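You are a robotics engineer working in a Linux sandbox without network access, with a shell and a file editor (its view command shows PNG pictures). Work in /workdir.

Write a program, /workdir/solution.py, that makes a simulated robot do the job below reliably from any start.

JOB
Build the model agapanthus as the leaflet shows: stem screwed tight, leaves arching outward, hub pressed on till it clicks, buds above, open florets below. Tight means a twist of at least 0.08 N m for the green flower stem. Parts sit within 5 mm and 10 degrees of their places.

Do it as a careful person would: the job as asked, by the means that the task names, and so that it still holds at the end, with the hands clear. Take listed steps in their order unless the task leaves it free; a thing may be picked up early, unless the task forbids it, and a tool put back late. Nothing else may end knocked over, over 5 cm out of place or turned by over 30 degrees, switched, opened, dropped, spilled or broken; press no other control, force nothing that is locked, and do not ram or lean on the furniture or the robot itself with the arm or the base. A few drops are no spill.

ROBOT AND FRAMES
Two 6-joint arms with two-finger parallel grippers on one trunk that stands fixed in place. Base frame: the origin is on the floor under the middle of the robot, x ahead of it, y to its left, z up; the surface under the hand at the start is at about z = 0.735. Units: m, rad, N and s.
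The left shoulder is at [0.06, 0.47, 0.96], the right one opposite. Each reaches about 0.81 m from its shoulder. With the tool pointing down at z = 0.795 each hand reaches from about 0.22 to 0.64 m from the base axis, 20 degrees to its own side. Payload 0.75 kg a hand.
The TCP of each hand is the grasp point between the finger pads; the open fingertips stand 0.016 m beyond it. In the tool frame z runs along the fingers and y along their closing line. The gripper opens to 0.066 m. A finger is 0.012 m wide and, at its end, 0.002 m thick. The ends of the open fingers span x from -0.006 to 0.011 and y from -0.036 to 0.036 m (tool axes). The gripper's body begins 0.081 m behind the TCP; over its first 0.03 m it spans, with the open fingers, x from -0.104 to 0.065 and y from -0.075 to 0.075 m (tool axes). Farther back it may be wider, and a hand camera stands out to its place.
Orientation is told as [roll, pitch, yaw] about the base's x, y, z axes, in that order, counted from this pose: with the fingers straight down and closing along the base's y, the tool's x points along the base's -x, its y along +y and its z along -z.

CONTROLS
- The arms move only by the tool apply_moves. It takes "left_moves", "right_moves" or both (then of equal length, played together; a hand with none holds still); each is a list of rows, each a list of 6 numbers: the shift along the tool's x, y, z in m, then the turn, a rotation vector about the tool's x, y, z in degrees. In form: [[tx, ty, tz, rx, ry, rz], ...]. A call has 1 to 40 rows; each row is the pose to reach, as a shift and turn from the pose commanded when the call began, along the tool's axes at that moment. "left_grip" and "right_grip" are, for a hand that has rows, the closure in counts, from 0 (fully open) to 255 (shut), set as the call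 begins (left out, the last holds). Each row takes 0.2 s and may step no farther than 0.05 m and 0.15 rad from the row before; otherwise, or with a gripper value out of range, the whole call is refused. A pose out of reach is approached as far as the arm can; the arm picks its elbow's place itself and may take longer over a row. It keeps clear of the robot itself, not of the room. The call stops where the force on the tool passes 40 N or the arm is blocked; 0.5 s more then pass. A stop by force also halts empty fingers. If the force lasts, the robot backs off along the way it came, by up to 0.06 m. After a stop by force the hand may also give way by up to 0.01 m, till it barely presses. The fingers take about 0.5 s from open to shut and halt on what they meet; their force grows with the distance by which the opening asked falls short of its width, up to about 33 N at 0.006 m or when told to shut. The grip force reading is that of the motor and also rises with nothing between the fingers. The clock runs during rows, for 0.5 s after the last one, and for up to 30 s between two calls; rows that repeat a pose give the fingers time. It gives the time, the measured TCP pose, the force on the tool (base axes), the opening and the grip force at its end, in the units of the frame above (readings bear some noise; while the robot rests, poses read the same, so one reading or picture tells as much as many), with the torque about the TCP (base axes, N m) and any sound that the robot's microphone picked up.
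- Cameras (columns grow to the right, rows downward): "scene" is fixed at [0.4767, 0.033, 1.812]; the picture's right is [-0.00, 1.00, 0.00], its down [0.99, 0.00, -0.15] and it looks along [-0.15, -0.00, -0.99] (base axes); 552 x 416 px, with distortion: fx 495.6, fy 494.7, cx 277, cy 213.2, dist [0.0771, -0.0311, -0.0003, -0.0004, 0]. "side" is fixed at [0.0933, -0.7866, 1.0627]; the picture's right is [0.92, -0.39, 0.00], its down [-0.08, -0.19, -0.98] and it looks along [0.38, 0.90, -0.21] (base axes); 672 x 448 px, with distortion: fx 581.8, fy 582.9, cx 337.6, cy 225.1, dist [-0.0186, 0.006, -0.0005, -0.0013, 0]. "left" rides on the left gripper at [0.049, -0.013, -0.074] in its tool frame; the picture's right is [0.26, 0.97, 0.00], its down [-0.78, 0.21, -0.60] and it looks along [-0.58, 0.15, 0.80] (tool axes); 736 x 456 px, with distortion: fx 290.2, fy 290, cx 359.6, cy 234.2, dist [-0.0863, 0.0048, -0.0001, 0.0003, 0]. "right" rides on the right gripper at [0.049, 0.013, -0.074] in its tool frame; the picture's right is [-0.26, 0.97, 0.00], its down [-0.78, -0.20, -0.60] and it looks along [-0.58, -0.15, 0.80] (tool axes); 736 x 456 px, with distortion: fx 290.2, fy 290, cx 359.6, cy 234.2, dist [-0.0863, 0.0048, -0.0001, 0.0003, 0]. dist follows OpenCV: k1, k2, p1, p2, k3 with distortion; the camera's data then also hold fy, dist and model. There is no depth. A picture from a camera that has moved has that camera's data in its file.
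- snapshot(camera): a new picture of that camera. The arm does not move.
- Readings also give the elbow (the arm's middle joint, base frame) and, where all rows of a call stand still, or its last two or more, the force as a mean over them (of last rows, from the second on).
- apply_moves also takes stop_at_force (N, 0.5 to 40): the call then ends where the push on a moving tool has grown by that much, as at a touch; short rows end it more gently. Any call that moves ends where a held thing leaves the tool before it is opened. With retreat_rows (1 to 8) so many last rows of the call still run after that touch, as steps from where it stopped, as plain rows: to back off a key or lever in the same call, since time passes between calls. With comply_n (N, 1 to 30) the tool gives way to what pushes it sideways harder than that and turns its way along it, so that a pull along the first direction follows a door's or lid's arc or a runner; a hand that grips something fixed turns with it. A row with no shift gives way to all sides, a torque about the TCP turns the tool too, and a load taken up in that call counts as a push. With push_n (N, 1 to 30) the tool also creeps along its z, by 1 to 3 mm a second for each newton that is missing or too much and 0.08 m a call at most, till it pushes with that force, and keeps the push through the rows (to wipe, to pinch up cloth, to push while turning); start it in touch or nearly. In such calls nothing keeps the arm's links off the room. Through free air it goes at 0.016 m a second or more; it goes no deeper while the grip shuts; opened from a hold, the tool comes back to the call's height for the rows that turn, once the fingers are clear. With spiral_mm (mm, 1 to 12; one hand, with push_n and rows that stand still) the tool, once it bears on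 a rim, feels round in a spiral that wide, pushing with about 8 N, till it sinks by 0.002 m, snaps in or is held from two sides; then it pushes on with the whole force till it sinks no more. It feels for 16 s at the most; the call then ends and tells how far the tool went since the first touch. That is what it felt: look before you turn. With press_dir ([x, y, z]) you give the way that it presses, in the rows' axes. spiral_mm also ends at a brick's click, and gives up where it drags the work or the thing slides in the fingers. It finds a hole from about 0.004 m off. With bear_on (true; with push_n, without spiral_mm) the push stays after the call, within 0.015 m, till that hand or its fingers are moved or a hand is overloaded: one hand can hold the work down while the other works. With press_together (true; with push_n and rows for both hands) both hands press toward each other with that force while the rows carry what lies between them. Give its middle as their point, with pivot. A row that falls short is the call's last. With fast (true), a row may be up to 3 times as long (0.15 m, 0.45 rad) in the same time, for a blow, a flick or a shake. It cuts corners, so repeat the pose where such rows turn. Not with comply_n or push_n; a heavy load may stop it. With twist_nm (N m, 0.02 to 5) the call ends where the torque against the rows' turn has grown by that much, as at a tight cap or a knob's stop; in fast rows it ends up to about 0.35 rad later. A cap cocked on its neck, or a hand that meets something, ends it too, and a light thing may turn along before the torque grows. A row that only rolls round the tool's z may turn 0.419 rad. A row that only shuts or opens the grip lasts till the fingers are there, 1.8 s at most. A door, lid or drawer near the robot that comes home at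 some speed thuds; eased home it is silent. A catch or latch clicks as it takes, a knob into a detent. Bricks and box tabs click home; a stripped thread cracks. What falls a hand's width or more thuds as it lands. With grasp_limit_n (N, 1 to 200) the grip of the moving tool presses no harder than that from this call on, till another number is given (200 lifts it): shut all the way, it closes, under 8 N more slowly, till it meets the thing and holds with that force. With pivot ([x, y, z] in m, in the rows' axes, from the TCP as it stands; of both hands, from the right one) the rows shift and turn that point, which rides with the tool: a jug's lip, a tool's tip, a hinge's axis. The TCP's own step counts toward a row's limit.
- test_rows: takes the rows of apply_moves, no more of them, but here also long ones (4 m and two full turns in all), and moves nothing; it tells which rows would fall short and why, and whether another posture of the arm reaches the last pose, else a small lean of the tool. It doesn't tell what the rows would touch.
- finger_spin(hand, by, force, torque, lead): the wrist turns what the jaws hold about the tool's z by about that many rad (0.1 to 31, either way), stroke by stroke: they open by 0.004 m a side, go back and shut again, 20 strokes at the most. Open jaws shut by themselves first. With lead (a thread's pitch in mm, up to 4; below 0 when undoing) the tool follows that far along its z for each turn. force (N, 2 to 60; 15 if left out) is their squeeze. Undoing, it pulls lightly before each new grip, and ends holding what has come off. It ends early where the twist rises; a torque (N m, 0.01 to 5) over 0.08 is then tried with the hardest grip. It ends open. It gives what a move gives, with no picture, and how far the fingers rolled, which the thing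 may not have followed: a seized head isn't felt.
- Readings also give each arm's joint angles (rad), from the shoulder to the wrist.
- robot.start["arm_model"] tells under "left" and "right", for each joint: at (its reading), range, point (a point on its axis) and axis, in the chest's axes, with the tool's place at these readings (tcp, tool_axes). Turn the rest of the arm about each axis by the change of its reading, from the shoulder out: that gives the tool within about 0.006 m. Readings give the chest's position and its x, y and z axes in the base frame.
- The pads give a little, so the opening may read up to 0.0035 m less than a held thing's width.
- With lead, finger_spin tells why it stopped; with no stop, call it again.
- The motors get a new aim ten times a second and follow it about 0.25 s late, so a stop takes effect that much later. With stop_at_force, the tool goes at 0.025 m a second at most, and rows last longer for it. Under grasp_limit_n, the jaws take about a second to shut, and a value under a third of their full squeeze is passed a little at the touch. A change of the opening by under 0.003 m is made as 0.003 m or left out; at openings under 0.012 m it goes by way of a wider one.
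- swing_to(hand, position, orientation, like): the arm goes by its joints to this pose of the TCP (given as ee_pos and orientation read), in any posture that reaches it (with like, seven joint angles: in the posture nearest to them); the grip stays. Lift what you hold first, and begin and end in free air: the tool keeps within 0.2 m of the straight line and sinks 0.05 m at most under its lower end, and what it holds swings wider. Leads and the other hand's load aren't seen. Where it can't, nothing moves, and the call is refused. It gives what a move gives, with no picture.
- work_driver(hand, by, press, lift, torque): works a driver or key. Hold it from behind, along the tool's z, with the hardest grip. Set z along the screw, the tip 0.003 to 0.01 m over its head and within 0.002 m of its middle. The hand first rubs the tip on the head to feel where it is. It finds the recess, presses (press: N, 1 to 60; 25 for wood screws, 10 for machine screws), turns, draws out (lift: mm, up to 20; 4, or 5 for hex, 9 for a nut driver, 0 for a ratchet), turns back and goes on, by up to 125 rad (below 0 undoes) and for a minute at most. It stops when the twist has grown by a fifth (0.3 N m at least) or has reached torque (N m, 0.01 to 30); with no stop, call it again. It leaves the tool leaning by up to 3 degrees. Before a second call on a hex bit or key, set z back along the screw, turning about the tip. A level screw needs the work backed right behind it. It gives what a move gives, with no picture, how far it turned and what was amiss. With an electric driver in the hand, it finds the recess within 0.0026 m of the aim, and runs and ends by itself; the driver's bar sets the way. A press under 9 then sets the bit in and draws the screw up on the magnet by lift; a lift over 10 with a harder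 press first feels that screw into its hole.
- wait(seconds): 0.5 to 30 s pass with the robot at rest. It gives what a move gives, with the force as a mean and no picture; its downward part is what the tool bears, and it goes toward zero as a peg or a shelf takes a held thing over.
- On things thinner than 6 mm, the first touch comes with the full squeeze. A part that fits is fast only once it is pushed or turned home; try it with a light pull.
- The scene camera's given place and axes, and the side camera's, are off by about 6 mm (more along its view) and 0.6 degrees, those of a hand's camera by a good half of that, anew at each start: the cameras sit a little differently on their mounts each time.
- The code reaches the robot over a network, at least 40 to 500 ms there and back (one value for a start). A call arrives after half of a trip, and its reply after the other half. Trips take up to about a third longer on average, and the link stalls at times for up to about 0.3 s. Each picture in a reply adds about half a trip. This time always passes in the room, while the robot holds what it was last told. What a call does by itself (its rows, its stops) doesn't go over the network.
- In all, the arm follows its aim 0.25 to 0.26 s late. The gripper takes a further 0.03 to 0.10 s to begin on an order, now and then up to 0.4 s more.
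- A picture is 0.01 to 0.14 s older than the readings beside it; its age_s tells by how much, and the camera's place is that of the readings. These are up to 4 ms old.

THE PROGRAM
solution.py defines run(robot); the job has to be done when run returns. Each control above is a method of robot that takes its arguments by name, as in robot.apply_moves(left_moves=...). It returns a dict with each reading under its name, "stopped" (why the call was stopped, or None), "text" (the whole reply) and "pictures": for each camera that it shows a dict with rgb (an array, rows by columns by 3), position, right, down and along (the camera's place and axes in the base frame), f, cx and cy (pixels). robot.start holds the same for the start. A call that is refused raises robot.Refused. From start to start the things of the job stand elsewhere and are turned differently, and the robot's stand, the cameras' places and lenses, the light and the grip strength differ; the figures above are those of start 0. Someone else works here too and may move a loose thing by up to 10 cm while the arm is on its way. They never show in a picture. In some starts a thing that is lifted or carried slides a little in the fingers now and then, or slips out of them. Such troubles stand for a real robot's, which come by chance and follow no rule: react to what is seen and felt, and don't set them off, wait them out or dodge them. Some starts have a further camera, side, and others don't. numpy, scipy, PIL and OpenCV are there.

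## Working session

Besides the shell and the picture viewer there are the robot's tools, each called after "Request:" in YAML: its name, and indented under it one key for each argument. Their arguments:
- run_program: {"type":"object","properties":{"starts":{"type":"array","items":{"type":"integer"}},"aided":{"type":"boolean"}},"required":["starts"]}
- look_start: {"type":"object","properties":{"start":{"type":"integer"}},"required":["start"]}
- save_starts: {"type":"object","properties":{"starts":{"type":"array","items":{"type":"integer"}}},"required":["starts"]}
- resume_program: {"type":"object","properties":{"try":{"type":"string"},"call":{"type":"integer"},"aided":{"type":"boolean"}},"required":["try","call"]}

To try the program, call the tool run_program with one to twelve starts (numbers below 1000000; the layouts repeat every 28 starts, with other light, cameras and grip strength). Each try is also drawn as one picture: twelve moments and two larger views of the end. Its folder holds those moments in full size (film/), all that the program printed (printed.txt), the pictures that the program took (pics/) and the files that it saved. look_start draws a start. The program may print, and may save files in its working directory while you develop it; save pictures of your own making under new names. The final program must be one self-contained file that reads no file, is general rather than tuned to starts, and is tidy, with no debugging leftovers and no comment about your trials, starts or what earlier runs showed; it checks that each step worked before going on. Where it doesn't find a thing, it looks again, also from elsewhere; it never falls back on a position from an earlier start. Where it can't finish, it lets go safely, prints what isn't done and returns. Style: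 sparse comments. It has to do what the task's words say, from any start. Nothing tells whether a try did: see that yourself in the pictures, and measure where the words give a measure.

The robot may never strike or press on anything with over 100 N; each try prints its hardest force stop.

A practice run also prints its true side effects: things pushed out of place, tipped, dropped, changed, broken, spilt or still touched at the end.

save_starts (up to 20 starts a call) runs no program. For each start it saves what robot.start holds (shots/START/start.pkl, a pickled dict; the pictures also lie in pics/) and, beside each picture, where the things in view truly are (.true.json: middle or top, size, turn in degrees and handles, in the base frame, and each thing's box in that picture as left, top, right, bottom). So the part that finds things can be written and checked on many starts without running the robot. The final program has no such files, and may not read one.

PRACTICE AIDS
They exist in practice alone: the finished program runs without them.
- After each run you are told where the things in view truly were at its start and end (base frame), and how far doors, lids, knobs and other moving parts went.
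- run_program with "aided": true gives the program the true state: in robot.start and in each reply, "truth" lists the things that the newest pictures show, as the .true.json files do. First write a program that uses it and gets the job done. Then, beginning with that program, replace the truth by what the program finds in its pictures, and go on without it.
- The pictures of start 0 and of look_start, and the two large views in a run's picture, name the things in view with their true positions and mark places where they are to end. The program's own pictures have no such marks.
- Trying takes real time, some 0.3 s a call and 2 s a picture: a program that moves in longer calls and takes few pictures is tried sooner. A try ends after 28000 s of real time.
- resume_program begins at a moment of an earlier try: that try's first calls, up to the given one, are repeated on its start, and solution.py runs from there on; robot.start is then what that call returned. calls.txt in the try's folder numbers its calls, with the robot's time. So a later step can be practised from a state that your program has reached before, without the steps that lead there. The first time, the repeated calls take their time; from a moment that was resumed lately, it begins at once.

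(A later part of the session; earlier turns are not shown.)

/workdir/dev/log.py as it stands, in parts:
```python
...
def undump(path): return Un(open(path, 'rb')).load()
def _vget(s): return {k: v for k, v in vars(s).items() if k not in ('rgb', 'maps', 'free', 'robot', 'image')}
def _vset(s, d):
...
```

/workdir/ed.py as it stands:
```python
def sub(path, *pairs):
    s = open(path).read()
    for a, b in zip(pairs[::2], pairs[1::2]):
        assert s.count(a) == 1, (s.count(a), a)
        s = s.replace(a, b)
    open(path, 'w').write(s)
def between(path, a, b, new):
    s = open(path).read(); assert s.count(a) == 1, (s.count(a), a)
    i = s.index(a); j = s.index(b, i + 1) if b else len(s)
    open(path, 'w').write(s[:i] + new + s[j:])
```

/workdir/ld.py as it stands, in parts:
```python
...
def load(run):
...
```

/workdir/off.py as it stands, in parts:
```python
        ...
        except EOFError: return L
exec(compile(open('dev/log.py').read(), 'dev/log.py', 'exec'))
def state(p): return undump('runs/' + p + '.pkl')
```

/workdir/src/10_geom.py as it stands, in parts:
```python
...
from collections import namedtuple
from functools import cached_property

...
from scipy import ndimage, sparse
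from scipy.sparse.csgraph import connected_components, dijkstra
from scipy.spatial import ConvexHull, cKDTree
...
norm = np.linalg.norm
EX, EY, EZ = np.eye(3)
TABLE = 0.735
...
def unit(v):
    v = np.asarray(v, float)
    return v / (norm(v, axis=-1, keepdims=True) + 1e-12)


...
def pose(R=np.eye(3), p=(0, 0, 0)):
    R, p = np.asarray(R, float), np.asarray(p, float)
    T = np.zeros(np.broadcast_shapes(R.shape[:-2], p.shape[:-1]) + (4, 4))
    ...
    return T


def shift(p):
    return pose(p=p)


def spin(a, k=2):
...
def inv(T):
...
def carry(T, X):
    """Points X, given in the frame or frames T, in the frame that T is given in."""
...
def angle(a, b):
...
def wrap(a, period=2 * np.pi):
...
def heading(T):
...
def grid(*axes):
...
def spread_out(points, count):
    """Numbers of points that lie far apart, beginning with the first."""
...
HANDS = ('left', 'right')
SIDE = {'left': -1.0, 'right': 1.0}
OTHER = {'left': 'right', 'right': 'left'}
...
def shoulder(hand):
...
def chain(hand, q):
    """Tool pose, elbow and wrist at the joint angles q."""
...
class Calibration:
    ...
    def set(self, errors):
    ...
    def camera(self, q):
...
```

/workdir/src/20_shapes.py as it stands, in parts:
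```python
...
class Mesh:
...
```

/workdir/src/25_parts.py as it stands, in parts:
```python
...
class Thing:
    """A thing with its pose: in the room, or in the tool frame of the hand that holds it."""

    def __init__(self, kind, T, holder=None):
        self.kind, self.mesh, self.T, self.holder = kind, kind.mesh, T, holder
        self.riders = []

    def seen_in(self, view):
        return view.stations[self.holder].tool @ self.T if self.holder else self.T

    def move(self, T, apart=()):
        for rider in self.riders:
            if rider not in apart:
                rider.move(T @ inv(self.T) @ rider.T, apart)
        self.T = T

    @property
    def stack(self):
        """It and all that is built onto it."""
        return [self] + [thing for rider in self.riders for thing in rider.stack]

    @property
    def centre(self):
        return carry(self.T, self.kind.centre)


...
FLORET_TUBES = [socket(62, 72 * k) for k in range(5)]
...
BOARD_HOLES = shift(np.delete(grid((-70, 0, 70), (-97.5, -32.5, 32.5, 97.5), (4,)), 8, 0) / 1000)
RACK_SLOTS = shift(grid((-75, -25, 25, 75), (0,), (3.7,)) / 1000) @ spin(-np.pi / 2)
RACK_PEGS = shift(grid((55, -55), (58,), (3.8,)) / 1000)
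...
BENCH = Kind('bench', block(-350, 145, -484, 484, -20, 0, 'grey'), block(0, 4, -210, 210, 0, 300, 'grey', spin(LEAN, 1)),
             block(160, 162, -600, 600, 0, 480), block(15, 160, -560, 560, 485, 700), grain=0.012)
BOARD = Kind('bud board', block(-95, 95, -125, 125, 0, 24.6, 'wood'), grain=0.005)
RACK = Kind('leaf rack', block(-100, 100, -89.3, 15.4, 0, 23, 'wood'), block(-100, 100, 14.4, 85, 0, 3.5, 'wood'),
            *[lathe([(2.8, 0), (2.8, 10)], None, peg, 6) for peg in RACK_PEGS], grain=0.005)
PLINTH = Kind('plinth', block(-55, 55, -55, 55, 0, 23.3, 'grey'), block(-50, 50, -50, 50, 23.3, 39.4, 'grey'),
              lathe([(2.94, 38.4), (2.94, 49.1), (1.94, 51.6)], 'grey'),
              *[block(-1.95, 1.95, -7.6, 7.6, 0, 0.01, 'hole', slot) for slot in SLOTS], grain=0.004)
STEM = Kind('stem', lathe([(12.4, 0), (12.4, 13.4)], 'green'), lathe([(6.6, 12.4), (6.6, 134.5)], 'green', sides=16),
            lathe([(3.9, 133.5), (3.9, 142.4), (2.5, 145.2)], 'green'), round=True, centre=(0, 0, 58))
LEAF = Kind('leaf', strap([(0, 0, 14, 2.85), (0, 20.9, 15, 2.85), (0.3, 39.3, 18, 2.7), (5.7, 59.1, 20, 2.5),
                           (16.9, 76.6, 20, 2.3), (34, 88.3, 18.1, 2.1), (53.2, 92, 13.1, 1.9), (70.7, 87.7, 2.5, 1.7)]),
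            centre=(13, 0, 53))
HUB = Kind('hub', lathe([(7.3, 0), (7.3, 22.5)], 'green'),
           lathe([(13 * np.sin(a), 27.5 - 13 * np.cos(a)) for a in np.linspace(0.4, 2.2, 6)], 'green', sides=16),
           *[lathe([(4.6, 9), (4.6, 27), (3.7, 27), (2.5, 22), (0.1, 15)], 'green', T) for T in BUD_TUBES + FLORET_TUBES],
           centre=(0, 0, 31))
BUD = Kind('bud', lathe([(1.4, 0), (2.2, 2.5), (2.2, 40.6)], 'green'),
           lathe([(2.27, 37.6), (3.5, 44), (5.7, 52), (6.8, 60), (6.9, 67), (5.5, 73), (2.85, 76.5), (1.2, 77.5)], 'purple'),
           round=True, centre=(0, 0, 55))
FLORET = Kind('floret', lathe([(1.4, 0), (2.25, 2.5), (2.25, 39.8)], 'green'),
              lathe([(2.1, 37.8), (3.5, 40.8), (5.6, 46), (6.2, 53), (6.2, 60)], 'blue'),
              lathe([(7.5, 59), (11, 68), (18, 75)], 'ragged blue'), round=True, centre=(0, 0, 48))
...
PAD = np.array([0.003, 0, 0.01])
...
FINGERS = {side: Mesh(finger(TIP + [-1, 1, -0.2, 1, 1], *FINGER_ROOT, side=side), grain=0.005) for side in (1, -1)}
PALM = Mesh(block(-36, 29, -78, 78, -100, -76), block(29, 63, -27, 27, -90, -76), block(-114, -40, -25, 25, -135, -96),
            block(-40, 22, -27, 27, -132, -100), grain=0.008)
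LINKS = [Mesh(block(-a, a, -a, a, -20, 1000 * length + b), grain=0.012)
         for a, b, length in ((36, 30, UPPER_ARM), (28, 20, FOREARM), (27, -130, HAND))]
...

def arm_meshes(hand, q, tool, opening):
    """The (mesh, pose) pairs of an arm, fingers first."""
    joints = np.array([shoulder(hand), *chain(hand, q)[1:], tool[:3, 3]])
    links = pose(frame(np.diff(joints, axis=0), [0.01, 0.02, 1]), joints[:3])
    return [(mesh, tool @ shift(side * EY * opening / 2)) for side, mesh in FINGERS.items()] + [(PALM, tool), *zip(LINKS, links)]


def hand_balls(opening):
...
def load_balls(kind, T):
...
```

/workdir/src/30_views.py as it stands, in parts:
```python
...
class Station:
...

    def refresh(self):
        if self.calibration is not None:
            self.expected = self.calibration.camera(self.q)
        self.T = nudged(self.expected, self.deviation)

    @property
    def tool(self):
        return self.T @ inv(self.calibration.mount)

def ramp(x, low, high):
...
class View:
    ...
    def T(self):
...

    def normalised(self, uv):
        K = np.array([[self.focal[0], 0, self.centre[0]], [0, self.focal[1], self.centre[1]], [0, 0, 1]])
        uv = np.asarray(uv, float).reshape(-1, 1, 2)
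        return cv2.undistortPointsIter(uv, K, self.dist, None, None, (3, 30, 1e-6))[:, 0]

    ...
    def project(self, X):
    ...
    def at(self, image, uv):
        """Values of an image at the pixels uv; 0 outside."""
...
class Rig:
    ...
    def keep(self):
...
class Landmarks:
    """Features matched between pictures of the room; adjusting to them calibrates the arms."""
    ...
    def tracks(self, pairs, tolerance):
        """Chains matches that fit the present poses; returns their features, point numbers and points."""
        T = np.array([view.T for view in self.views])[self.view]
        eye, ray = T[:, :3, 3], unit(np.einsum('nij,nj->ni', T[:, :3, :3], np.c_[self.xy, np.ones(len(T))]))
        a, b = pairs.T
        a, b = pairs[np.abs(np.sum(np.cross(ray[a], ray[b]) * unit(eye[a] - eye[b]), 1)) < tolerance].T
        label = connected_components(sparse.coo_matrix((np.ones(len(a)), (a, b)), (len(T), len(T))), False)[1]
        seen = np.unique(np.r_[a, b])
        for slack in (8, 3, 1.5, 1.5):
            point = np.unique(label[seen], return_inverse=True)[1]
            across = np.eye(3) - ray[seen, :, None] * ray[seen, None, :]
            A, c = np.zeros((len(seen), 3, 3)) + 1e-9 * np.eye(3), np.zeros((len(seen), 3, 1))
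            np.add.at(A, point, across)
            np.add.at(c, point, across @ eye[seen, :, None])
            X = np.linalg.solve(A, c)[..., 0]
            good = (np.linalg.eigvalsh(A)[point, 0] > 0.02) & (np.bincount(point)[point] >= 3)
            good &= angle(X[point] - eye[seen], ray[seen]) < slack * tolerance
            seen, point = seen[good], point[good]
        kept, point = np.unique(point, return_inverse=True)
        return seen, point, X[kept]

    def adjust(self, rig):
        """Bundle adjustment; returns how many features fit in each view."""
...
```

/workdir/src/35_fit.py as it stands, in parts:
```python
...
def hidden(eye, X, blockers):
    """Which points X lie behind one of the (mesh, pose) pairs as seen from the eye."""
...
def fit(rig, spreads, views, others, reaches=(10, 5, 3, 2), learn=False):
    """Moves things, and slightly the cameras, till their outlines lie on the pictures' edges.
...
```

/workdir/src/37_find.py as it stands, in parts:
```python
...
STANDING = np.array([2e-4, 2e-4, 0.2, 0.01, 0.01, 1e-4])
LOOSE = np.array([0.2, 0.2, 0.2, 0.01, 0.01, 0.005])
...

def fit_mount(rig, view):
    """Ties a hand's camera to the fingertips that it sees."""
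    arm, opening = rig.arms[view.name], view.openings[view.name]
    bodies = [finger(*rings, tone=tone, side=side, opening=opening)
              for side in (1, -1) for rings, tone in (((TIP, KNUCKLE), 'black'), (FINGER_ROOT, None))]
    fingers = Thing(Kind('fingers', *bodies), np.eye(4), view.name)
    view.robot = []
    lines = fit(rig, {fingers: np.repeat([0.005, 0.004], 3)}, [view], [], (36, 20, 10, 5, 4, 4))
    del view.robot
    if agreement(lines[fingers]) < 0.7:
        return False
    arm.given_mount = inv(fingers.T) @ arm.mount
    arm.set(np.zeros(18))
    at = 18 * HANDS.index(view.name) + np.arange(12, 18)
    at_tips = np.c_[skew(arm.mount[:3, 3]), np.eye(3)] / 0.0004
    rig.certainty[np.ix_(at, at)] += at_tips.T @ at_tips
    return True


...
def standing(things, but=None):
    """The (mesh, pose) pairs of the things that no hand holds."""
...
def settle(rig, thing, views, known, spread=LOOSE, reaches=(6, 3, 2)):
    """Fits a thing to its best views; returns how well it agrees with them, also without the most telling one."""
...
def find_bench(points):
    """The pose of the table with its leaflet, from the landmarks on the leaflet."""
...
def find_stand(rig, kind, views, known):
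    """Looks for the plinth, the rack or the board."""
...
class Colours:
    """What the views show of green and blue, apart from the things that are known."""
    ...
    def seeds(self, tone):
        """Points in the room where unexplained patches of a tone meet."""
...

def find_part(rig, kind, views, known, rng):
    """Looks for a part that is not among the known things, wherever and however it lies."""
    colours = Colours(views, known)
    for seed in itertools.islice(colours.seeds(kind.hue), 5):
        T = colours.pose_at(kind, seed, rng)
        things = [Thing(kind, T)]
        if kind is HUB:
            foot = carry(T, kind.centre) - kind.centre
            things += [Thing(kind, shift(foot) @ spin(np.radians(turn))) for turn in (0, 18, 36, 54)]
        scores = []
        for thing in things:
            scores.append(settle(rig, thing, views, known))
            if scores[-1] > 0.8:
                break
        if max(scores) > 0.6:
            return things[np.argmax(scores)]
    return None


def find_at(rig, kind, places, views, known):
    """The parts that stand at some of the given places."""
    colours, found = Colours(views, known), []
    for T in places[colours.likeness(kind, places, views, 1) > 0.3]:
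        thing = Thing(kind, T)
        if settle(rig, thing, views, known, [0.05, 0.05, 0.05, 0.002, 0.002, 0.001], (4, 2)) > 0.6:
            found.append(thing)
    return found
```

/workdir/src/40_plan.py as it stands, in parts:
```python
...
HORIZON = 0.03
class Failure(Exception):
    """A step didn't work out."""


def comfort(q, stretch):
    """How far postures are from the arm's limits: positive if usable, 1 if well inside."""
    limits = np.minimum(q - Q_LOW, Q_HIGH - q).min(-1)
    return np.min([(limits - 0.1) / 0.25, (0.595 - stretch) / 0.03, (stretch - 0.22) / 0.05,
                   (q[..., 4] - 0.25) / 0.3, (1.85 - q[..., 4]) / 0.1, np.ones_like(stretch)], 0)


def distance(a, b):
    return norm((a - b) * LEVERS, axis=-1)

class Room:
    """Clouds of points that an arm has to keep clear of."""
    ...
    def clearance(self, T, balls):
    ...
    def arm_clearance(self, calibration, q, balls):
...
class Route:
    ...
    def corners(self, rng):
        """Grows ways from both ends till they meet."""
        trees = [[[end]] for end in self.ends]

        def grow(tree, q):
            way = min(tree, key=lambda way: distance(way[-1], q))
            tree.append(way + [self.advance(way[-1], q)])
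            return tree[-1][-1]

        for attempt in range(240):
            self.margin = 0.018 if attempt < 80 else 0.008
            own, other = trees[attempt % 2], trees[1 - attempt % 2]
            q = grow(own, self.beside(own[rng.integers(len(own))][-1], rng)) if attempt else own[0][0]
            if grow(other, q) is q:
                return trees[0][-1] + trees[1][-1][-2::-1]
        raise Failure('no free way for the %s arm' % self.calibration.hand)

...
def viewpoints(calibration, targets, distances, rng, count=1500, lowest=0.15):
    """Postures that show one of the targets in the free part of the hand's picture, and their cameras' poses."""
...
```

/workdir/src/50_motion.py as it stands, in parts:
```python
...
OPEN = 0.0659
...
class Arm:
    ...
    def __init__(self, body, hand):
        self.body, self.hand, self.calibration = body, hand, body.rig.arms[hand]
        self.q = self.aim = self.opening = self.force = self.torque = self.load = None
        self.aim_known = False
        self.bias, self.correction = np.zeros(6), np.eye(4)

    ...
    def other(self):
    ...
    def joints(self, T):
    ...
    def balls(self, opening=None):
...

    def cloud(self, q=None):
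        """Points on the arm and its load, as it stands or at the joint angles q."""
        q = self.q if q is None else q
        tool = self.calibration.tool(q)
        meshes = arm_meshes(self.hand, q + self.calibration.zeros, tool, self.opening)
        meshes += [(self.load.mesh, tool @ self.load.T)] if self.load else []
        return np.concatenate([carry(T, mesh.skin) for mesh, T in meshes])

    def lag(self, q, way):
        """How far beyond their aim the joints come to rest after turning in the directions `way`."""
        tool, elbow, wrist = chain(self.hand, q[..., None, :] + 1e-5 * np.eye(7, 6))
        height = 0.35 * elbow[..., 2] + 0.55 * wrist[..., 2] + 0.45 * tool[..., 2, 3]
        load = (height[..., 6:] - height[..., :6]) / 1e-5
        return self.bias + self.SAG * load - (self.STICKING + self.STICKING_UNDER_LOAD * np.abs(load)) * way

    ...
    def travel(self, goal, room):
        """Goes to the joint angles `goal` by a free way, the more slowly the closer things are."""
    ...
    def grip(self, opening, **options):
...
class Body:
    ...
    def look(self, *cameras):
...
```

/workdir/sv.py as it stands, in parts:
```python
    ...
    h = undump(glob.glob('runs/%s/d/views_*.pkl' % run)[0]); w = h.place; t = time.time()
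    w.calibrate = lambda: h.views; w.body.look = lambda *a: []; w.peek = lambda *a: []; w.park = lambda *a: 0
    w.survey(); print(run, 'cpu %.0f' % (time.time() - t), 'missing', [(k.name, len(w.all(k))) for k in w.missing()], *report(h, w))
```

```bash
cd /workdir && cat > e_.py <<'EOF'
from ed import *
sub('src/25_parts.py', "        self.riders = []\n", "", '''in the tool frame of the hand that holds it."""

''', '''in the tool frame of the hand that holds it."""
    riders = ()

''')
EOF
python e_.py; cat > sv.sh <<'EOF'
export OMP_NUM_THREADS=1 OPENBLAS_NUM_THREADS=1
ls -d runs/*/d/views_*.pkl | cut -d/ -f2 | xargs -P2 -I{} sh -c "python ${1:-sv.py} {} 2>&1 | tail -${2:-2} | cut -c1-260"
EOF
sh sv.sh; ls runs/026_start0; for r in 026 019 020; do f=$(ls runs/${r}_start0/*.py 2>/dev/null | head -1); [ -n "$f" ] && sed -n '/^def run(robot)/,$p' $f; done; cut -d']' -f2- runs/026_start0/trace.txt | cut -c1-110
```

```text
028_start1 cpu 8 missing []
028_start0 cpu 9 missing [] ('floret', array([0.414, 0.444, 0.745]), array([  46., -108.,   36.]))
028_start2 cpu 8 missing [('floret', 4)] ('floret', array([0.326, 0.615, 0.745]), array([  99., -315.,   -1.]))
028_start3 cpu 12 missing []
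028_start4 cpu 8 missing [] ('floret', array([0.301, 0.347, 0.745]), array([  8., -96.,   0.]))
028_start5 cpu 8 missing []
calls.txt
d
f
film
film.png
log.pkl
pics
printed.txt
solution.py
trace.txt
def run(robot):
    h = resume(robot, '025_start0/d/hubon_333'); body = h.body; w = h.place; p = w.one(PLINTH); traced(); s = w.one(STEM)
    hub = w.one(HUB); arm = h.arms['left']; seat = h.x[0]
    grips = pinches((0, 0, 60), 0, (0, 10, 20), range(0, 360, 30), play=0); o = h.takings(arm, hub, grips); c, k, n = cheapest(np.arange(36) // 12 * 0.5, o); say(c, k)
    q = o.q[k, n]; h.watch(arm, hub.T @ shift(0.03 * EZ), q[:3], None); arm.grip(0, grasp_limit_n=200); h.go(arm, q[0])
    h.measure(arm, {hub: AT_REST}, body.look(*HANDS)); arm.reach(hub.T @ grips[k].tool @ shift(-0.004 * EZ)); T = hub.T @ grips[k].tool
    for f in (3, 8, 13, 18, 23, 28):
        arm.step(T, 0.002, force=-f * EZ)
        if body.sounds: break
    h.measure(arm, {hub: LOOSE, p: UPRIGHT}, body.look(*HANDS)); say(np.round(seat.offset(hub.T), 4))
    arm.step(T @ shift(-0.036 * EZ), 0.004); point('clicked', h)
    for tube in BUD_TUBES[:2]:
        seat = Seat('bud', BUD, hub, tube @ shift(0.015 * EZ), 0.012); grips = GRIPS[BUD]; pl = h.placings(arm, seat, None, grips)
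        bud = min([b for b in w.all(BUD) if b.T[2, 3] < 0.8], key=lambda b: cheapest(np.zeros(len(grips)), h.takings(arm, b, grips), pl)[0])
        arm, grip = fetch(h, bud, seat, grips, ['left']); h.lift(arm, bud, grip)
        n = h.offer(arm, seat, grip); h.align(arm, seat, n, 0.0005); h.sight(arm, seat); h.x = seat, n, grip; point('bud', h)
        for k in range(7):
            arm.step(h.above(arm, seat, n, seat.depth - 0.003 * (k + 1)), 0.002); r = h.sight(arm, seat); tr('bud', carry(arm.tool @ bud.T, 0.04 * EZ))
            if r[1] - seat.depth + 0.003 * (k + 1) > 0.006: break
        h.release(arm, grip.opening); h.measure(arm, {bud: LOOSE, hub: AT_REST}, body.look(*HANDS)); say(np.round(seat.offset(bud.T), 4)); tr('bud', bud.centre); point('budin', h)
def run(robot):
    h = resume(robot, '018_start0/d/stroke_186'); body = h.body; w = h.place; p = w.one(PLINTH); traced(False)
    seat = h.x[0]; s = w.one(STEM); arm = h.arms['left']; grip = GRIPS[STEM][0]; side = SIDE[arm.hand]
    for k in range(2):
        arm.grip(grip.opening); arm.roll(-1.5 - side * arm.q[5], p.T[:3, 3]); arm.reach(pose(arm.tool[:3, :3], carry(s.T, 0.12 * EZ)) @ shift(-PAD), 0.0015); arm.grip(0)
        c = carry(arm.tool, PAD)
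        for j in range(6):
            arm.roll(0.1 if k == 0 else 0.4, c, force=-1.0 * EZ); tw = arm.torque @ arm.tool[:3, 2]; say('twist', round(tw, 3), round(side * (arm.aim[5] - arm.q[5]) * 10.4, 3), ((carry(arm.tool, PAD) - c) * 1e3).round(1), arm.q[5].round(3))
        h.measure(arm, {s: LOOSE, p: STANDING}, body.look(*HANDS), (30, 15, 8, 4, 2)); say(np.round(seat.offset(s.T), 4))
    arm.grip(grip.opening); arm.roll(-0.5 - side * arm.q[5], p.T[:3, 3]); arm.reach(pose(arm.tool[:3, :3], carry(s.T, 0.12 * EZ)) @ shift(-PAD), 0.0015); point('tight', h); arm.grip(0)
    c = carry(arm.tool, PAD)
    for up in (3, 5, 7):
        arm.roll(0.3, c, force=up * EZ); tw = arm.torque @ arm.tool[:3, 2]; say('twist', up, round(tw, 3), ((carry(arm.tool, PAD) - c) * 1e3).round(1), arm.force)
        h.measure(arm, {s: LOOSE, p: STANDING}, body.look(*HANDS), (30, 15, 8, 4, 2)); say(np.round(seat.offset(s.T), 4))
    arm.step(arm.tool)
    r = body.call('finger_spin', hand='left', by=1.0, torque=0.12); say(r['text'][:600])
    h.measure(arm, {s: LOOSE, p: STANDING}, body.look(*HANDS), (30, 15, 8, 4, 2)); say(np.round(seat.offset(s.T), 4))
    r = body.call('finger_spin', hand='left', by=1.0, torque=0.4); say(r['text'][:600])
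    h.measure(arm, {s: LOOSE, p: STANDING}, body.look(*HANDS), (30, 15, 8, 4, 2)); say(np.round(seat.offset(s.T), 4))
def run(robot):
    h = resume(robot, '019_start0/d/tight_217'); body = h.body; w = h.place; p = w.one(PLINTH); traced()
    seat = h.x[0]; s = w.one(STEM); arm = h.arms['left']; h.release(arm, GRIPS[STEM][0].opening)
    arm, grip = fetch(h, s, None, COLLAR, ['left']); T = arm.tool
    for a in (0.1, 0.2, 0.3, 0.4):
        arm.step(s.T @ spin(-a) @ inv(s.T) @ T); say('torque', arm.torque)
    h.measure(arm, {s: LOOSE, p: STANDING}, body.look(arm.hand), (30, 15, 8, 4, 2)); say(np.round(seat.offset(s.T), 4))
    h.release(arm, grip.opening); w.park(arm); point('collar', h)
    seats = [Seat('leaf', LEAF, p, S @ shift(-0.019 * EZ), 0.019) for S in SLOTS]; arm = h.arms['right']; grips = GRIPS[LEAF]; plans = []
    P = [h.placings(arm, seat, None, grips) for seat in seats]
    for leaf in w.all(LEAF):
        o = h.takings(arm, leaf, grips)
        for seat, pl in zip(seats, P): plans.append((cheapest(np.array([g.dislike for g in grips]), o, pl)[0], leaf, seat))
    say(np.reshape([p_[0] for p_ in plans], (4, 4))); c, leaf, seat = min(plans, key=lambda p: p[0])
    arm, grip = fetch(h, leaf, seat, grips, ['right']); h.lift(arm, leaf)
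    n = h.offer(arm, seat, grip); h.align(arm, seat, n, 0.0005); h.sight(arm, seat); h.x = seats, seat, n, grip; point('leaf', h)
    for k in range(9):
        arm.step(h.above(arm, seat, n, seat.depth - 0.003 * (k + 1)), 0.002)
        if k % 2 == 0: h.sight(arm, seat)
        if arm.force[2] > 14: break
    h.release(arm, grip.opening); h.measure(arm, {leaf: LOOSE, p: UPRIGHT}, body.look(*HANDS)); say(np.round(seat.offset(leaf.T), 4)); point('leafin', h)
 0.9852534518463092 16
 travel right [ 0.54  0.48  1.6   1.42  1.08 -0.13]
 grip left 0.0
 travel left [ 0.94  0.62  0.81 -0.04  1.56  0.3 ]
 measure [0.86] hub [397.2  25.7 911. ] z[0. 0. 1.] yaw 21
   drive 13 [-0.2  0.3  0.7] [ 0.9 -0.6  1.9] 0.0 
   drive 3 [-1.1  1.   1. ] [-0.5 -0.3  9.9] 0.0 [-0. -0. -3.]
   drive 1 [-0.7  0.5  0.9] [ 0.3 -1.4 15.4] 0.0 [-0. -0. -8.]
   drive 1 [-0.8  0.8  0.9] [ 0.2 -1.  17.5] 0.0 [ -0.  -0. -13.]
 apply_moves {'heard': 'snap'}
   drive 1 [-1.1  1.6  0.1] [ 0.4 -1.2 20.9] 0.0 [ -0.  -0. -18.]
 measure [0.82 0.92] hub [397.2  25.9 910.1] z[-0.    0.01  1.  ] yaw 21 plinth [397.4  24.3 735.9] z[0. 0. 1.
 [ 0.0009 -0.0003  0.0054]
   drive 10 [-0.7  0.4 -0.1] [-1.   0.1 -2.4] 0.0 
 POINT clicked_347
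 plan bud [393.4 266.5 738.8] z[-0.01 -0.01  1.  ] yaw 1 1.4405141209800398 left 0
 travel right [-0.15 -0.35  1.75  0.    1.35  0.  ]
```

```bash
cd /workdir && cat > e_.py <<'EOF'
from ed import *
sub('src/37_find.py', "def find_part(", '''def plausible(thing, known):
    """Whether a thing lies on something, and not inside anything."""
    skin = carry(thing.T, thing.mesh.skin)
    others = np.concatenate([carry(T, mesh.skin) for mesh, T in standing(known)])
    gaps = cKDTree(others, balanced_tree=False).query(skin, distance_upper_bound=0.02)[0]
    return gaps.min() < 0.012 and np.mean(gaps < 0.003) < (0.6 if thing.kind is LEAF else 0.4) and skin[:, 2].min() > TABLE - 0.012


def find_part(''', "            scores.append(settle(rig, thing, views, known))\n", "            scores.append(settle(rig, thing, views, known) * plausible(thing, known))\n",
"(4, 2)) > 0.6:", "(4, 2)) > 0.6 and plausible(thing, known):")
sub('src/40_plan.py', '''    """A step didn't work out."""
''', '''    """A step didn't work out."""


class Blocked(Failure):
    """There is no free way."""


class Lost(Failure):
    def __init__(self, thing):
        super().__init__('the %s is not where it should be' % thing.kind.name)
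        self.thing = thing
''', "raise Failure('no free way for", "raise Blocked('no free way for")
sub('src/25_parts.py', '''def arm_meshes(hand, q, tool, opening):''', '''def hand_meshes(tool, opening):
    return [(mesh, tool @ shift(side * EY * opening / 2)) for side, mesh in FINGERS.items()] + [(PALM, tool)]


def arm_meshes(hand, q, tool, opening):''',
"    return [(mesh, tool @ shift(side * EY * opening / 2)) for side, mesh in FINGERS.items()] + [(PALM, tool), *zip(LINKS, links)]\n",
'''    return [*hand_meshes(tool, opening), *zip(LINKS, links)]


def cloud_of(meshes):
    return np.concatenate([carry(T, mesh.skin) for mesh, T in meshes])
''')
sub('src/37_find.py', "    others = np.concatenate([carry(T, mesh.skin) for mesh, T in standing(known)])\n    gaps = cKDTree(others, balanced_tree=False)", "    gaps = cKDTree(cloud_of(standing(known)), balanced_tree=False)")
between('src/50_motion.py', "    def cloud(self, q=None):", "    def lag(", '''    def meshes(self, q):
        return arm_meshes(self.hand, q + self.calibration.zeros, self.calibration.tool(q), self.opening)

    def cloud(self, q=None):
        """Points on the arm and its load, as it stands or at the joint angles q."""
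        q = self.q if q is None else q
        return cloud_of(self.meshes(q) + ([(self.load.mesh, self.calibration.tool(q) @ self.load.T)] if self.load else []))

''')
sub('src/50_motion.py', "self.torque = self.load = None", "self.torque = self.load = self.hold = None")
EOF
python e_.py
cat > src/55_survey.py <<'EOF'


# ------------------------------------------------------------------ survey

KIT = {BOARD: 1, RACK: 1, PLINTH: 1, STEM: 1, LEAF: 4, BUD: 6, HUB: 1, FLORET: 5}
STANDS = (BOARD, RACK, PLINTH)
HOMES = {STEM: (RACK, RACK_PEGS), LEAF: (RACK, RACK_SLOTS), BUD: (BOARD, BOARD_HOLES)}
PARKED = np.array([-0.15, -0.35, 1.75, 0, 1.35, 0])
PARKED_WITH_LOAD = np.array([0.45, 0.2, 1.35, 0, 1.35, 0])


class Workplace:
    """What is known about the things on the table, and the looking that keeps it up to date."""

    def __init__(self, body):
        self.body, self.rig, self.arms, self.rng = body, body.rig, body.arms, body.rng
        self.things, self.lost = [], []

    def all(self, kind):
        return [thing for thing in self.things if thing.kind is kind]

    def one(self, kind):
        if not self.all(kind):
            raise Failure('the %s was not found' % kind.name)
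        return self.all(kind)[0]

    def missing(self):
        return [kind for kind, count in KIT.items() if len(self.all(kind)) < count]

    def forget(self, thing):
        self.things = [other for other in self.things if other not in thing.stack]
        self.lost.append(thing)

    def add(self, found):
        """Takes note of a thing, which may be one that was lost."""
        thing = min((thing for thing in self.lost if thing.kind is found.kind), key=lambda t: norm(t.centre - found.centre), default=found)
        if thing is not found:
            self.lost.remove(thing)
            turn = heading(thing.T) - heading(found.T)
            thing.move(found.T @ spin(turn - wrap(turn, np.pi / 2)) if thing.kind is PLINTH else found.T)
        self.things += thing.stack

    def room(self, arm=None, without=(), more=()):
        """The obstacles; for an arm, with the other arm among them. What is unknown is given a wide berth."""
        clouds = [carry(thing.T, thing.mesh.skin) for thing in self.things if not thing.holder and thing not in without]
        if arm is not None:
            clouds.append(arm.other.cloud())
        if not self.all(BENCH):
            clouds.append(grid((0.58,), np.arange(-0.7, 0.7, 0.015), np.arange(TABLE, 1.6, 0.015)))
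        floor = TABLE
        if not (self.all(PLINTH) and self.all(RACK)):
            floor = max([TABLE + 0.17] + [cloud_of(standing(thing.stack))[:, 2].max() for thing in self.lost])
        return Room(clouds + list(more), floor)

    def park(self, arm):
        goal = PARKED_WITH_LOAD if arm.load else PARKED
        if distance(arm.q, goal) > 0.03:
            arm.travel(goal, self.room(arm))

    def go(self, arm, postures):
        """Brings an arm to the first of some postures; the other arm gives way if it is near any of them."""
        postures = np.atleast_2d(postures)
        if Room([arm.other.cloud()], 0).arm_clearance(arm.calibration, postures, arm.balls()).min() < 0.012:
            self.park(arm.other)
        try:
            arm.travel(postures[0], self.room(arm))
        except Blocked:
            self.park(arm.other)
            arm.travel(postures[0], self.room(arm))

    def aim_camera(self, arm, points, distances, lowest, dislike, room, blockers):
        """Brings an arm's camera to where it sees some points. `dislike` rates the directions that it could look from."""
        middle = points.mean(0)
        q, cameras = viewpoints(arm.calibration, middle, distances, self.rng, 3000, lowest)
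        sight = carry(inv(arm.calibration.camera(arm.q)), middle)
        if abs(sight[0]) < 0.4 * sight[2] and abs(sight[1] / sight[2] + 0.3) < 0.2:
            q, cameras = np.r_[q, [arm.q]], np.r_[cameras, [arm.calibration.camera(arm.q)]]
        rays, way = cameras[:, :3, 3] - middle, distance(q, arm.q)
        costs = 6 * norm(rays, axis=1) + dislike(unit(rays)) + 0.5 * way + 0.2 * (way > 0)
        some = np.argsort(costs + 9 * (arm.calibration.tool(q)[:, 2, 3] < TABLE + 0.08) * bool(self.missing()))[:250]
        some = some[room.arm_clearance(arm.calibration, q[some], hand_balls(OPEN)) > 0.022][:60]
        if not len(some):
            raise Blocked('the %s hand finds no place to look from' % arm.hand)
        unseen = np.array([hidden(cameras[k, :3, 3], points, blockers).mean() for k in some])
        goal = q[some[np.argmin(costs[some] + 4 * unseen)]]
        if distance(goal, arm.q) > 0:
            self.go(arm, goal)
        arm.grip(OPEN)

    def peek(self, arm, target, distances, lowest, earlier=()):
        """A picture of the target from another side than the earlier ones; none if it can't be had."""
        sides = np.array([view.T[:3, 3] for view in earlier if norm(view.T[:3, 3] - target) < 0.3] + [target - EZ]) - target
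        points = target + grid((-0.015, 0.015), (-0.015, 0.015), (0.01,))
        try:
            self.aim_camera(arm, points, distances, lowest, lambda rays: 2 * ramp(angle(rays[:, None], sides).min(1), 0.8, 0),
                            self.room(arm), standing(self.things) + arm.other.meshes(arm.other.q))
        except Blocked:
            return []
        return self.body.look(arm.hand)

    def close_ups(self, target, count, earlier=(), distances=(0.17, 0.3)):
        views = []
        for arm in sorted(self.arms.values(), key=lambda arm: norm(shoulder(arm.hand) - target)):
            for _ in range(0 if arm.load else count - len(views)):
                views += self.peek(arm, target, distances, 0.45, [*earlier, *views])
        return views

    def tour(self, arm, targets, distances, count, lowest):
        """Pictures of the targets from postures that differ widely."""
        room = self.room(arm)
        q, _ = viewpoints(arm.calibration, targets, distances, self.rng, 4000, lowest)
        q = q[(np.abs(q[:, 3]) < 1.7) & (np.abs(q[:, 5]) < 2.3)][:300]
        q = q[room.arm_clearance(arm.calibration, q, arm.balls()) >= HORIZON - 1e-3]
        stops, views = list(q[spread_out(q * [3, 3, 3, 1, 2, 0.7], count)]) if len(q) else [], []
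        while stops:
            with suppress(Failure):
                arm.travel(stops.pop(np.argmin(distance(np.array(stops), arm.q))), room)
                views += self.body.look(arm.hand)
        return views

    def calibrate(self):
        """Learns the arms' errors from pictures of the leaflet and the table; returns those pictures."""
        views, untied = [], set(HANDS)
        for arm in self.arms.values():
            self.park(arm)
        for _ in range(3):
            for hand, arm in self.arms.items():
                tour = self.tour(arm, [0.62, 0.05, TABLE + 0.1], (0.24, 0.45), 8, 0.3)
                if hand in untied and any(fit_mount(self.rig, view) for view in sorted(tour, key=backlight, reverse=True)):
                    untied.remove(hand)
                views += tour
                for x, y in ((0.45, 0.08), (0.58, 0.4), (0.35, 0.38)):
                    views += self.peek(arm, np.array([x, 0.07 - SIDE[hand] * y, TABLE]), (0.28, 0.36), 0.8, views[-1:])
                self.park(arm)
            for view in views:
                view.refresh()
            landmarks = Landmarks(views)
            fitting = landmarks.adjust(self.rig)
            if all(sum(n >= 25 for n, view in zip(fitting, views) if view.name == hand) >= 6 for hand in HANDS):
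                bench = find_bench(landmarks.points)
                if bench and not untied:
                    self.rig.keep()
                    self.things.append(bench)
                    return views
        raise Failure('the arms could not be calibrated')

    def search(self, views):
        """Adds whatever is missing and shows in the views."""
        for thing in self.lost[:]:
            ghost = Thing(thing.kind, thing.T)
            if settle(self.rig, ghost, views, self.things, STANDING if thing.kind in STANDS else LOOSE, (10, 5, 3, 2)) > 0.6:
                if plausible(ghost, self.things):
                    self.add(ghost)
        for kind in STANDS:
            if kind in self.missing() and (stand := find_stand(self.rig, kind, views, self.things)):
                self.add(stand)
        if not self.all(PLINTH):
            return
        for kind, (home, places) in HOMES.items():
            if kind in self.missing() and self.all(home):
                for part in find_at(self.rig, kind, self.one(home).T @ places, views, self.things)[:KIT[kind] - len(self.all(kind))]:
                    self.add(part)
        for kind in (FLORET, BUD, HUB, STEM, LEAF):
            while kind in self.missing() and (part := find_part(self.rig, kind, views, self.things, self.rng)):
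                self.add(part)

    def leads(self, views):
        """Places worth a closer look: odd patches of colour, where things went missing, and what the views leave out."""
        colours = Colours(views, self.things)
        for hue in dict.fromkeys(kind.hue for kind in self.missing() if kind not in STANDS and self.all(PLINTH)):
            yield from itertools.islice(colours.seeds(hue), 3)
        for thing in self.lost:
            yield np.r_[thing.centre[:2], TABLE + 0.01]
        spots = grid(np.arange(-0.34, 0.145, 0.02), np.arange(-0.47, 0.48, 0.02), (0.012,))
        spots = carry(self.one(BENCH).T, spots[(spots[:, 0] < -0.01) | (np.abs(spots[:, 1]) > 0.22)])
        stands = standing(thing for thing in self.things if thing.kind in STANDS)
        spots[hidden(np.array([0.45, 0, 9]), spots, stands), 2] += 0.035
        seen = sum(view.at(view.free, view.project(spots)) * ~hidden(view.T[:3, 3], spots, standing(self.things))
                   * (norm(spots - view.T[:3, 3], axis=1) < 0.42) for view in views)
        blind = spots[seen <= seen.min() + 1]
        yield from blind[np.argsort(-cKDTree(blind).query_ball_point(blind, 0.09, return_length=True))]

    def hunt(self, views):
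        """Looks from ever new places for what is missing."""
        visited = [np.zeros(3)]
        self.search(views)
        while self.missing() and len(visited) < 14:
            visited.append(next((lead for lead in self.leads(views) if norm(visited - lead, axis=1).min() > 0.05), visited[-1]))
            distances = (0.32, 0.45) if set(STANDS) & set(self.missing()) else (0.2, 0.32)
            views = views + self.close_ups(visited[-1], 2, views, distances)
            self.search(views)

    def survey(self):
        views = self.calibrate() + self.body.look(*self.body.fixed)
        fit(self.rig, {self.one(BENCH): STANDING * [1, 1, 0.05, 0.3, 3, 1]}, views[::-2], [], (24, 12, 6, 4))
        self.things += filter(None, (find_stand(self.rig, kind, views, self.things) for kind in STANDS))
        fit(self.rig, dict.fromkeys(self.things[1:], STANDING), views, self.things, (4, 2), learn=True)
        self.rig.keep()
        for view in views:
            view.refresh()
        self.hunt(views)
EOF
cat > e_.py <<'EOF'
from ed import *
sub('src/10_geom.py', "from functools import", "from contextlib import contextmanager, suppress\nfrom functools import", "connected_components, dijkstra", "connected_components")
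sub('src/30_views.py', "    def normalised(self, uv):", '''    def refresh(self):
        """Follows a change of the calibration."""
        for station in self.stations.values():
            station.refresh()
        for cached in ('robot', 'free'):
            vars(self).pop(cached, None)

    def normalised(self, uv):''')
sub('src/37_find.py', "    del view.robot\n", "", "def fit_mount(rig, view):", '''def backlight(view):
    """How bright it is behind the fingertips of a hand's own picture."""
    around = grid((-0.01, 0.005, 0.02), (-0.03, 0.03), (0.012, 0.025))
    return np.sqrt(view.at(view.rgb.max(2), view.project(carry(view.station.tool, around))) / 255).mean()


def fit_mount(rig, view):''')
sub('dev/log.py', "def _vget(s)", "Arm.hold = None\ndef _wset(s, d): vars(s).update({'lost': [], **d})\nWorkplace.__setstate__ = _wset\ndef _vget(s)")
sub('sv.py', "w.peek = lambda *a: []", "w.hunt = w.search")
EOF
python e_.py; sh sv.sh
```

```text
028_start0 cpu 7 missing [] ('floret', array([0.573, 0.242, 0.745]), array([2., 4., 2.]))
028_start1 cpu 7 missing []
028_start2 cpu 7 missing []
028_start3 cpu 9 missing []
028_start4 cpu 6 missing []
028_start5 cpu 6 missing []
```

```bash
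cd /workdir
cat > src/45_grips.py <<'EOF'


# ------------------------------------------------------------------- grips

Grip = namedtuple('Grip', 'tool width opening force dislike inserts')
BACKS = np.array([0.036, 0.016, 0])
APPROACH = shift(-np.outer(BACKS, EZ))
HOVER = 0.016
GENTLY = 4


def pinches(at, width, leans, turns=(0,), dislike=0.0, play=10, force=200, within=np.eye(4), inserts=True):
    """Grips on a point of a part (mm), with the fingers leaning from its axis and turned about it (degrees).

    A positive lean puts the hand's camera on the side of the part's foot.
    """
    point = within @ shift(np.array(at) / 1000)
    return [Grip(point @ spin(np.radians(turn)) @ spin(np.radians(lean), 1) @ spin(np.pi, 0) @ shift(-PAD),
                 width / 1000, (width + play) / 1000, force, dislike, inserts) for lean in leans for turn in turns]


def on_blade(outward, height, slope):
    return shift(np.array([outward, 0, height]) / 1000) @ spin(np.radians(slope), 1)


GRIPS = {
    STEM: (pinches((0, 0, 120), 13.2, (0,)) + pinches((0, 0, 110), 13.2, (30, 50, 70, 90), dislike=0.3)
           + pinches((0, 0, 60), 13.2, (50, 70, 90), dislike=0.3)
           + pinches((0, 0, 55), 13.2, (-125, -90, -55, 110, 130), dislike=0.5, inserts=False)),
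    LEAF: (pinches((0, 0, 32), 2.8, (55, 65, 80, 95), (90, 270))
           + pinches((2, 0, 46), 18.7, (20, 35, 50, 65), (0,), 0.3, force=GENTLY)
           + pinches((5.7, 0, 59), 20, (0, 15, 30, 45), (0, 180), 0.6, force=GENTLY)
           + pinches((17, 0, 76.6), 20, (0, 15, 30), (0, 180), 1.2, force=GENTLY)
           + pinches((0, 0, 0), 2.4, (55, 75, 95), (90, 270), 0.8, within=on_blade(11.3, 67.9, 33))
           + pinches((0, 0, 0), 2.2, (-90, 60, 90, 120), (90, 270), 0.5, within=on_blade(25.5, 82.5, 56), inserts=False)
           + pinches((0, 0, 28), 2.8, (-120, -90, -60, 120), (90, 270), 0.5, inserts=False)),
    HUB: ([grip for tube in FLORET_TUBES for grip in pinches((0, 0, 24), 9.2, (-25, -10, 10, 30, 50), play=8, within=tube)]
          + pinches((0, 0, 6), 14.6, (110, 140, 180), range(0, 360, 36), 0.5, inserts=False)),
    BUD: (pinches((0, 0, 32), 4.4, (45, 55, 65, 80, 95)) + pinches((0, 0, 63), 13.7, (0, 25, 50, 75), dislike=0.8, force=15)
          + pinches((0, 0, 63), 13.7, (-120, -90, -60, 100, 125), dislike=0.8, force=15, inserts=False)),
    FLORET: (pinches((0, 0, 30), 4.5, (55, 65, 80, 95, 110), dislike=0.2, play=9)
             + pinches((0, 0, 51), 12.2, (80, 95, 110), dislike=0.6, force=15, play=9)
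             + pinches((0, 0, 51), 12.2, (-130, -105, -80, 130), dislike=0.6, force=15, play=9, inserts=False)
             + pinches((0, 0, 30), 4.5, (-130, -95, -60, 130), dislike=0.6, play=9, inserts=False)
             + pinches((0, 0, 10), 4.5, (90, 135), dislike=1.0, play=9, inserts=False)),
}
STUD = pinches((0, 0, 48), 5.9, (0, 15, 30, 45), range(0, 360, 15))
SHAFT = GRIPS[STEM][:1]
COLLAR = pinches((0, 0, 9), 24.8, (45, 55, 65), force=24)
CROWN = [grip for lean in (0, 10, 20) for grip in pinches((0, 0, 60), 0, (lean,), range(0, 360, 30), lean / 20, play=0)]
SQUEEZED_LEAF = Mesh(*[(corners * [1, 0.94, 1], faces, tone) for corners, faces, tone in LEAF.mesh.bodies])


def effort(calibration, poses):
    """The joint angles for short runs of tool poses, and how awkward each run is."""
    q, stretch = calibration.joints(poses)
    ease = comfort(q, stretch).min(-1)
    usable = (ease > 0) & (np.ptp(q, axis=-2).max(-1) < 0.9)
    return q, np.where(usable, (1 - ease) ** 2 + 0.1 * np.abs(q[..., 0, 3::2]).sum(-1), np.inf)


def tightness(gaps):
    return np.where(gaps > 0, 3 * ramp(gaps, 0.009, 0) ** 2, np.inf)


def turned(T, kind):
    """All poses that look the same as the poses T."""
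    turns = spin(np.radians(np.arange(0, 360, 10 if kind.round else 360)))
    return (np.reshape(T, (-1, 1, 4, 4)) @ turns).reshape(-1, 4, 4)


class Visit:
    """The best way for a hand to come up to a part in one of some poses, and to shift it from there along `ways`."""

    def __init__(self, arm, room, grip, parts, ways):
        at = (parts @ grip.tool)[:, None]
        q, costs = effort(arm.calibration, np.concatenate([at @ APPROACH, shift(ways) @ at], 1))
        balls, checked = hand_balls(grip.opening), np.isinf(costs)
        while not checked[costs.argmin()]:
            some = [n for n in np.argsort(costs) if not checked[n]][:4]
            gaps = room.clearance(at[some, 0], balls)
            if (gaps > 0).any():
                gaps[gaps > 0] = room.arm_clearance(arm.calibration, q[some][gaps > 0], balls).min(-1)
            costs[some] += tightness(gaps)
            checked[some] = True
        self.arm, self.choice = arm, costs.argmin()
        self.cost, self.postures = costs.min(), q[self.choice]
        self.grip = grip._replace(tool=inv(parts[0]) @ at[self.choice, 0])
EOF
cat > src/58_planner.py <<'EOF'


# ---------------------------------------------------------------- planning

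Meeting = namedtuple('Meeting', 'posture grip')
Plan = namedtuple('Plan', 'cost first')
HANDOVER = 2.0


def way_out(thing):
    return thing.T[:3, 2] if thing.T[2, 3] > TABLE + 0.15 else EZ


class Planner:
    """Works out by which hands and grips a part can get to its seat."""

    def __init__(self, place):
        self.place, self.arms = place, place.arms
        spots = carry(place.one(BENCH).T, place.rng.uniform([-0.27, -0.36, 0.07], [-0.07, 0.3, 0.42], (30000, 3)))
        tools = pose(Rotation.random(len(spots), place.rng).as_matrix(), spots)
        self.in_the_air = {}
        for arm in self.arms.values():
            q, costs = effort(arm.calibration, tools[:, None] @ APPROACH[::2])
            good = (costs < 0.7) & (norm(spots - shoulder(OTHER[arm.hand]), axis=1) < 0.78)
            self.in_the_air[arm] = tools[good], q[good], costs[good] + 3 * (spots[good, 2] - TABLE)

    def takings(self, thing, grips, ways=None):
        room = self.place.room(without=[thing])
        ways = np.outer((0.02, 0.04), way_out(thing)) if ways is None else np.reshape(ways, (-1, 3))
        return {(arm, k): Visit(arm, room, grip, turned(thing.T, thing.kind), ways)
                for arm in self.arms.values() for k, grip in enumerate(grips)}

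    def taking(self, thing, grips, ways=()):
        best = min(self.takings(thing, grips, ways).values(), key=lambda visit: visit.cost + visit.grip.dislike)
        if np.isinf(best.cost):
            raise Blocked('no hand gets at the %s' % thing.kind.name)
        return best

    @staticmethod
    def placing(arm, room, grip, seat):
        return Visit(arm, room, grip, seat.poses, np.outer((seat.depth / 2, seat.depth + HOVER), seat.T[:3, 2]))

    def meeting(self, giver, room, kind, held, grip):
        """Where the other hand can take over what the giver holds, or None."""
        taker, balls = giver.other, hand_balls(grip.opening)
        tools = turned(np.eye(4), kind)[::2] @ grip.tool
        giving = Room([cloud_of(hand_meshes(T, held.opening)) for T in APPROACH] + [cloud_of(hand_meshes(np.eye(4), held.width))], -1)
        crowding = tightness(giving.clearance(inv(held.tool) @ tools[:, None] @ APPROACH, balls).min(1) - 0.003)
        tools, crowding = tools[np.isfinite(crowding)], crowding[np.isfinite(crowding)]
        if not len(tools):
            return None
        offered, postures, costs = self.in_the_air[giver]
        some = np.nonzero(room.tree.query(offered[:, :3, 3], distance_upper_bound=0.07)[0] > 0.06)[0][:8000 // len(tools)]
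        runs, totals = effort(taker.calibration, (offered[some, None] @ inv(held.tool) @ tools)[:, :, None] @ APPROACH[::2])
        totals += costs[some, None] + crowding
        loaded = np.r_[hand_balls(held.opening), load_balls(kind, inv(held.tool))]
        for i, j in zip(*np.unravel_index(np.argsort(totals, None)[:min(80, np.isfinite(totals).sum())], totals.shape)):
            posture = postures[some[i]]
            if (room.arm_clearance(giver.calibration, posture, loaded).min() > 0.015
                    and room.arm_clearance(taker.calibration, runs[i, j], balls).min() > 0.015
                    and Room([cloud_of(giver.meshes(q)[3:]) for q in posture]).arm_clearance(taker.calibration, runs[i, j], balls).min() > 0.015):
                return Meeting(posture[-1], grip._replace(tool=tools[j]))
        return None

    def plan(self, thing, seat):
        """The cheapest chain of holds from where a thing is to its seat. Its first step is a Visit or a Meeting."""
        grips, room = GRIPS[thing.kind], self.place.room(without=[thing])
        if thing.holder:
            holder = self.arms[thing.holder]
            grips = grips + [holder.hold._replace(tool=inv(thing.T))]
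            starts = {(holder, len(grips) - 1): 0.0}
        else:
            takings = self.takings(thing, grips)
            starts = {hold: visit.cost + grips[hold[1]].dislike for hold, visit in takings.items() if np.isfinite(visit.cost)}
        placings = {(arm, k): self.placing(arm, room, grip, seat) for arm in self.arms.values() for k, grip in enumerate(grips) if grip.inserts}
        chains, longest = [], [(cost, [hold]) for hold, cost in starts.items()]
        for handovers in range(3):
            chains += [(cost + placings[holds[-1]].cost, holds) for cost, holds in longest if holds[-1] in placings]
            longest = [(cost + HANDOVER + grip.dislike, holds + [(holds[-1][0].other, k)])
                       for cost, holds in longest for k, grip in enumerate(GRIPS[thing.kind])
                       if handovers < 2 and norm(grip.tool[:3, 3] - grips[holds[-1][1]].tool[:3, 3]) > 0.018]
        meetings = {}

        def meet(giving, taking):
            if (giving, taking) not in meetings and len(meetings) < 60:
                meetings[giving, taking] = self.meeting(giving[0], room, thing.kind, grips[giving[1]], grips[taking[1]])
            return meetings.get((giving, taking))

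        for cost, holds in sorted(chains, key=lambda chain: chain[0]):
            if np.isfinite(cost) and all(meet(*pair) for pair in itertools.pairwise(holds)):
                if not thing.holder:
                    return Plan(cost, takings[holds[0]])
                return Plan(cost, meet(*holds[:2]) if holds[1:] else placings[holds[0]])
        return Plan(np.inf, None)
EOF
```

```text
(no output)
```

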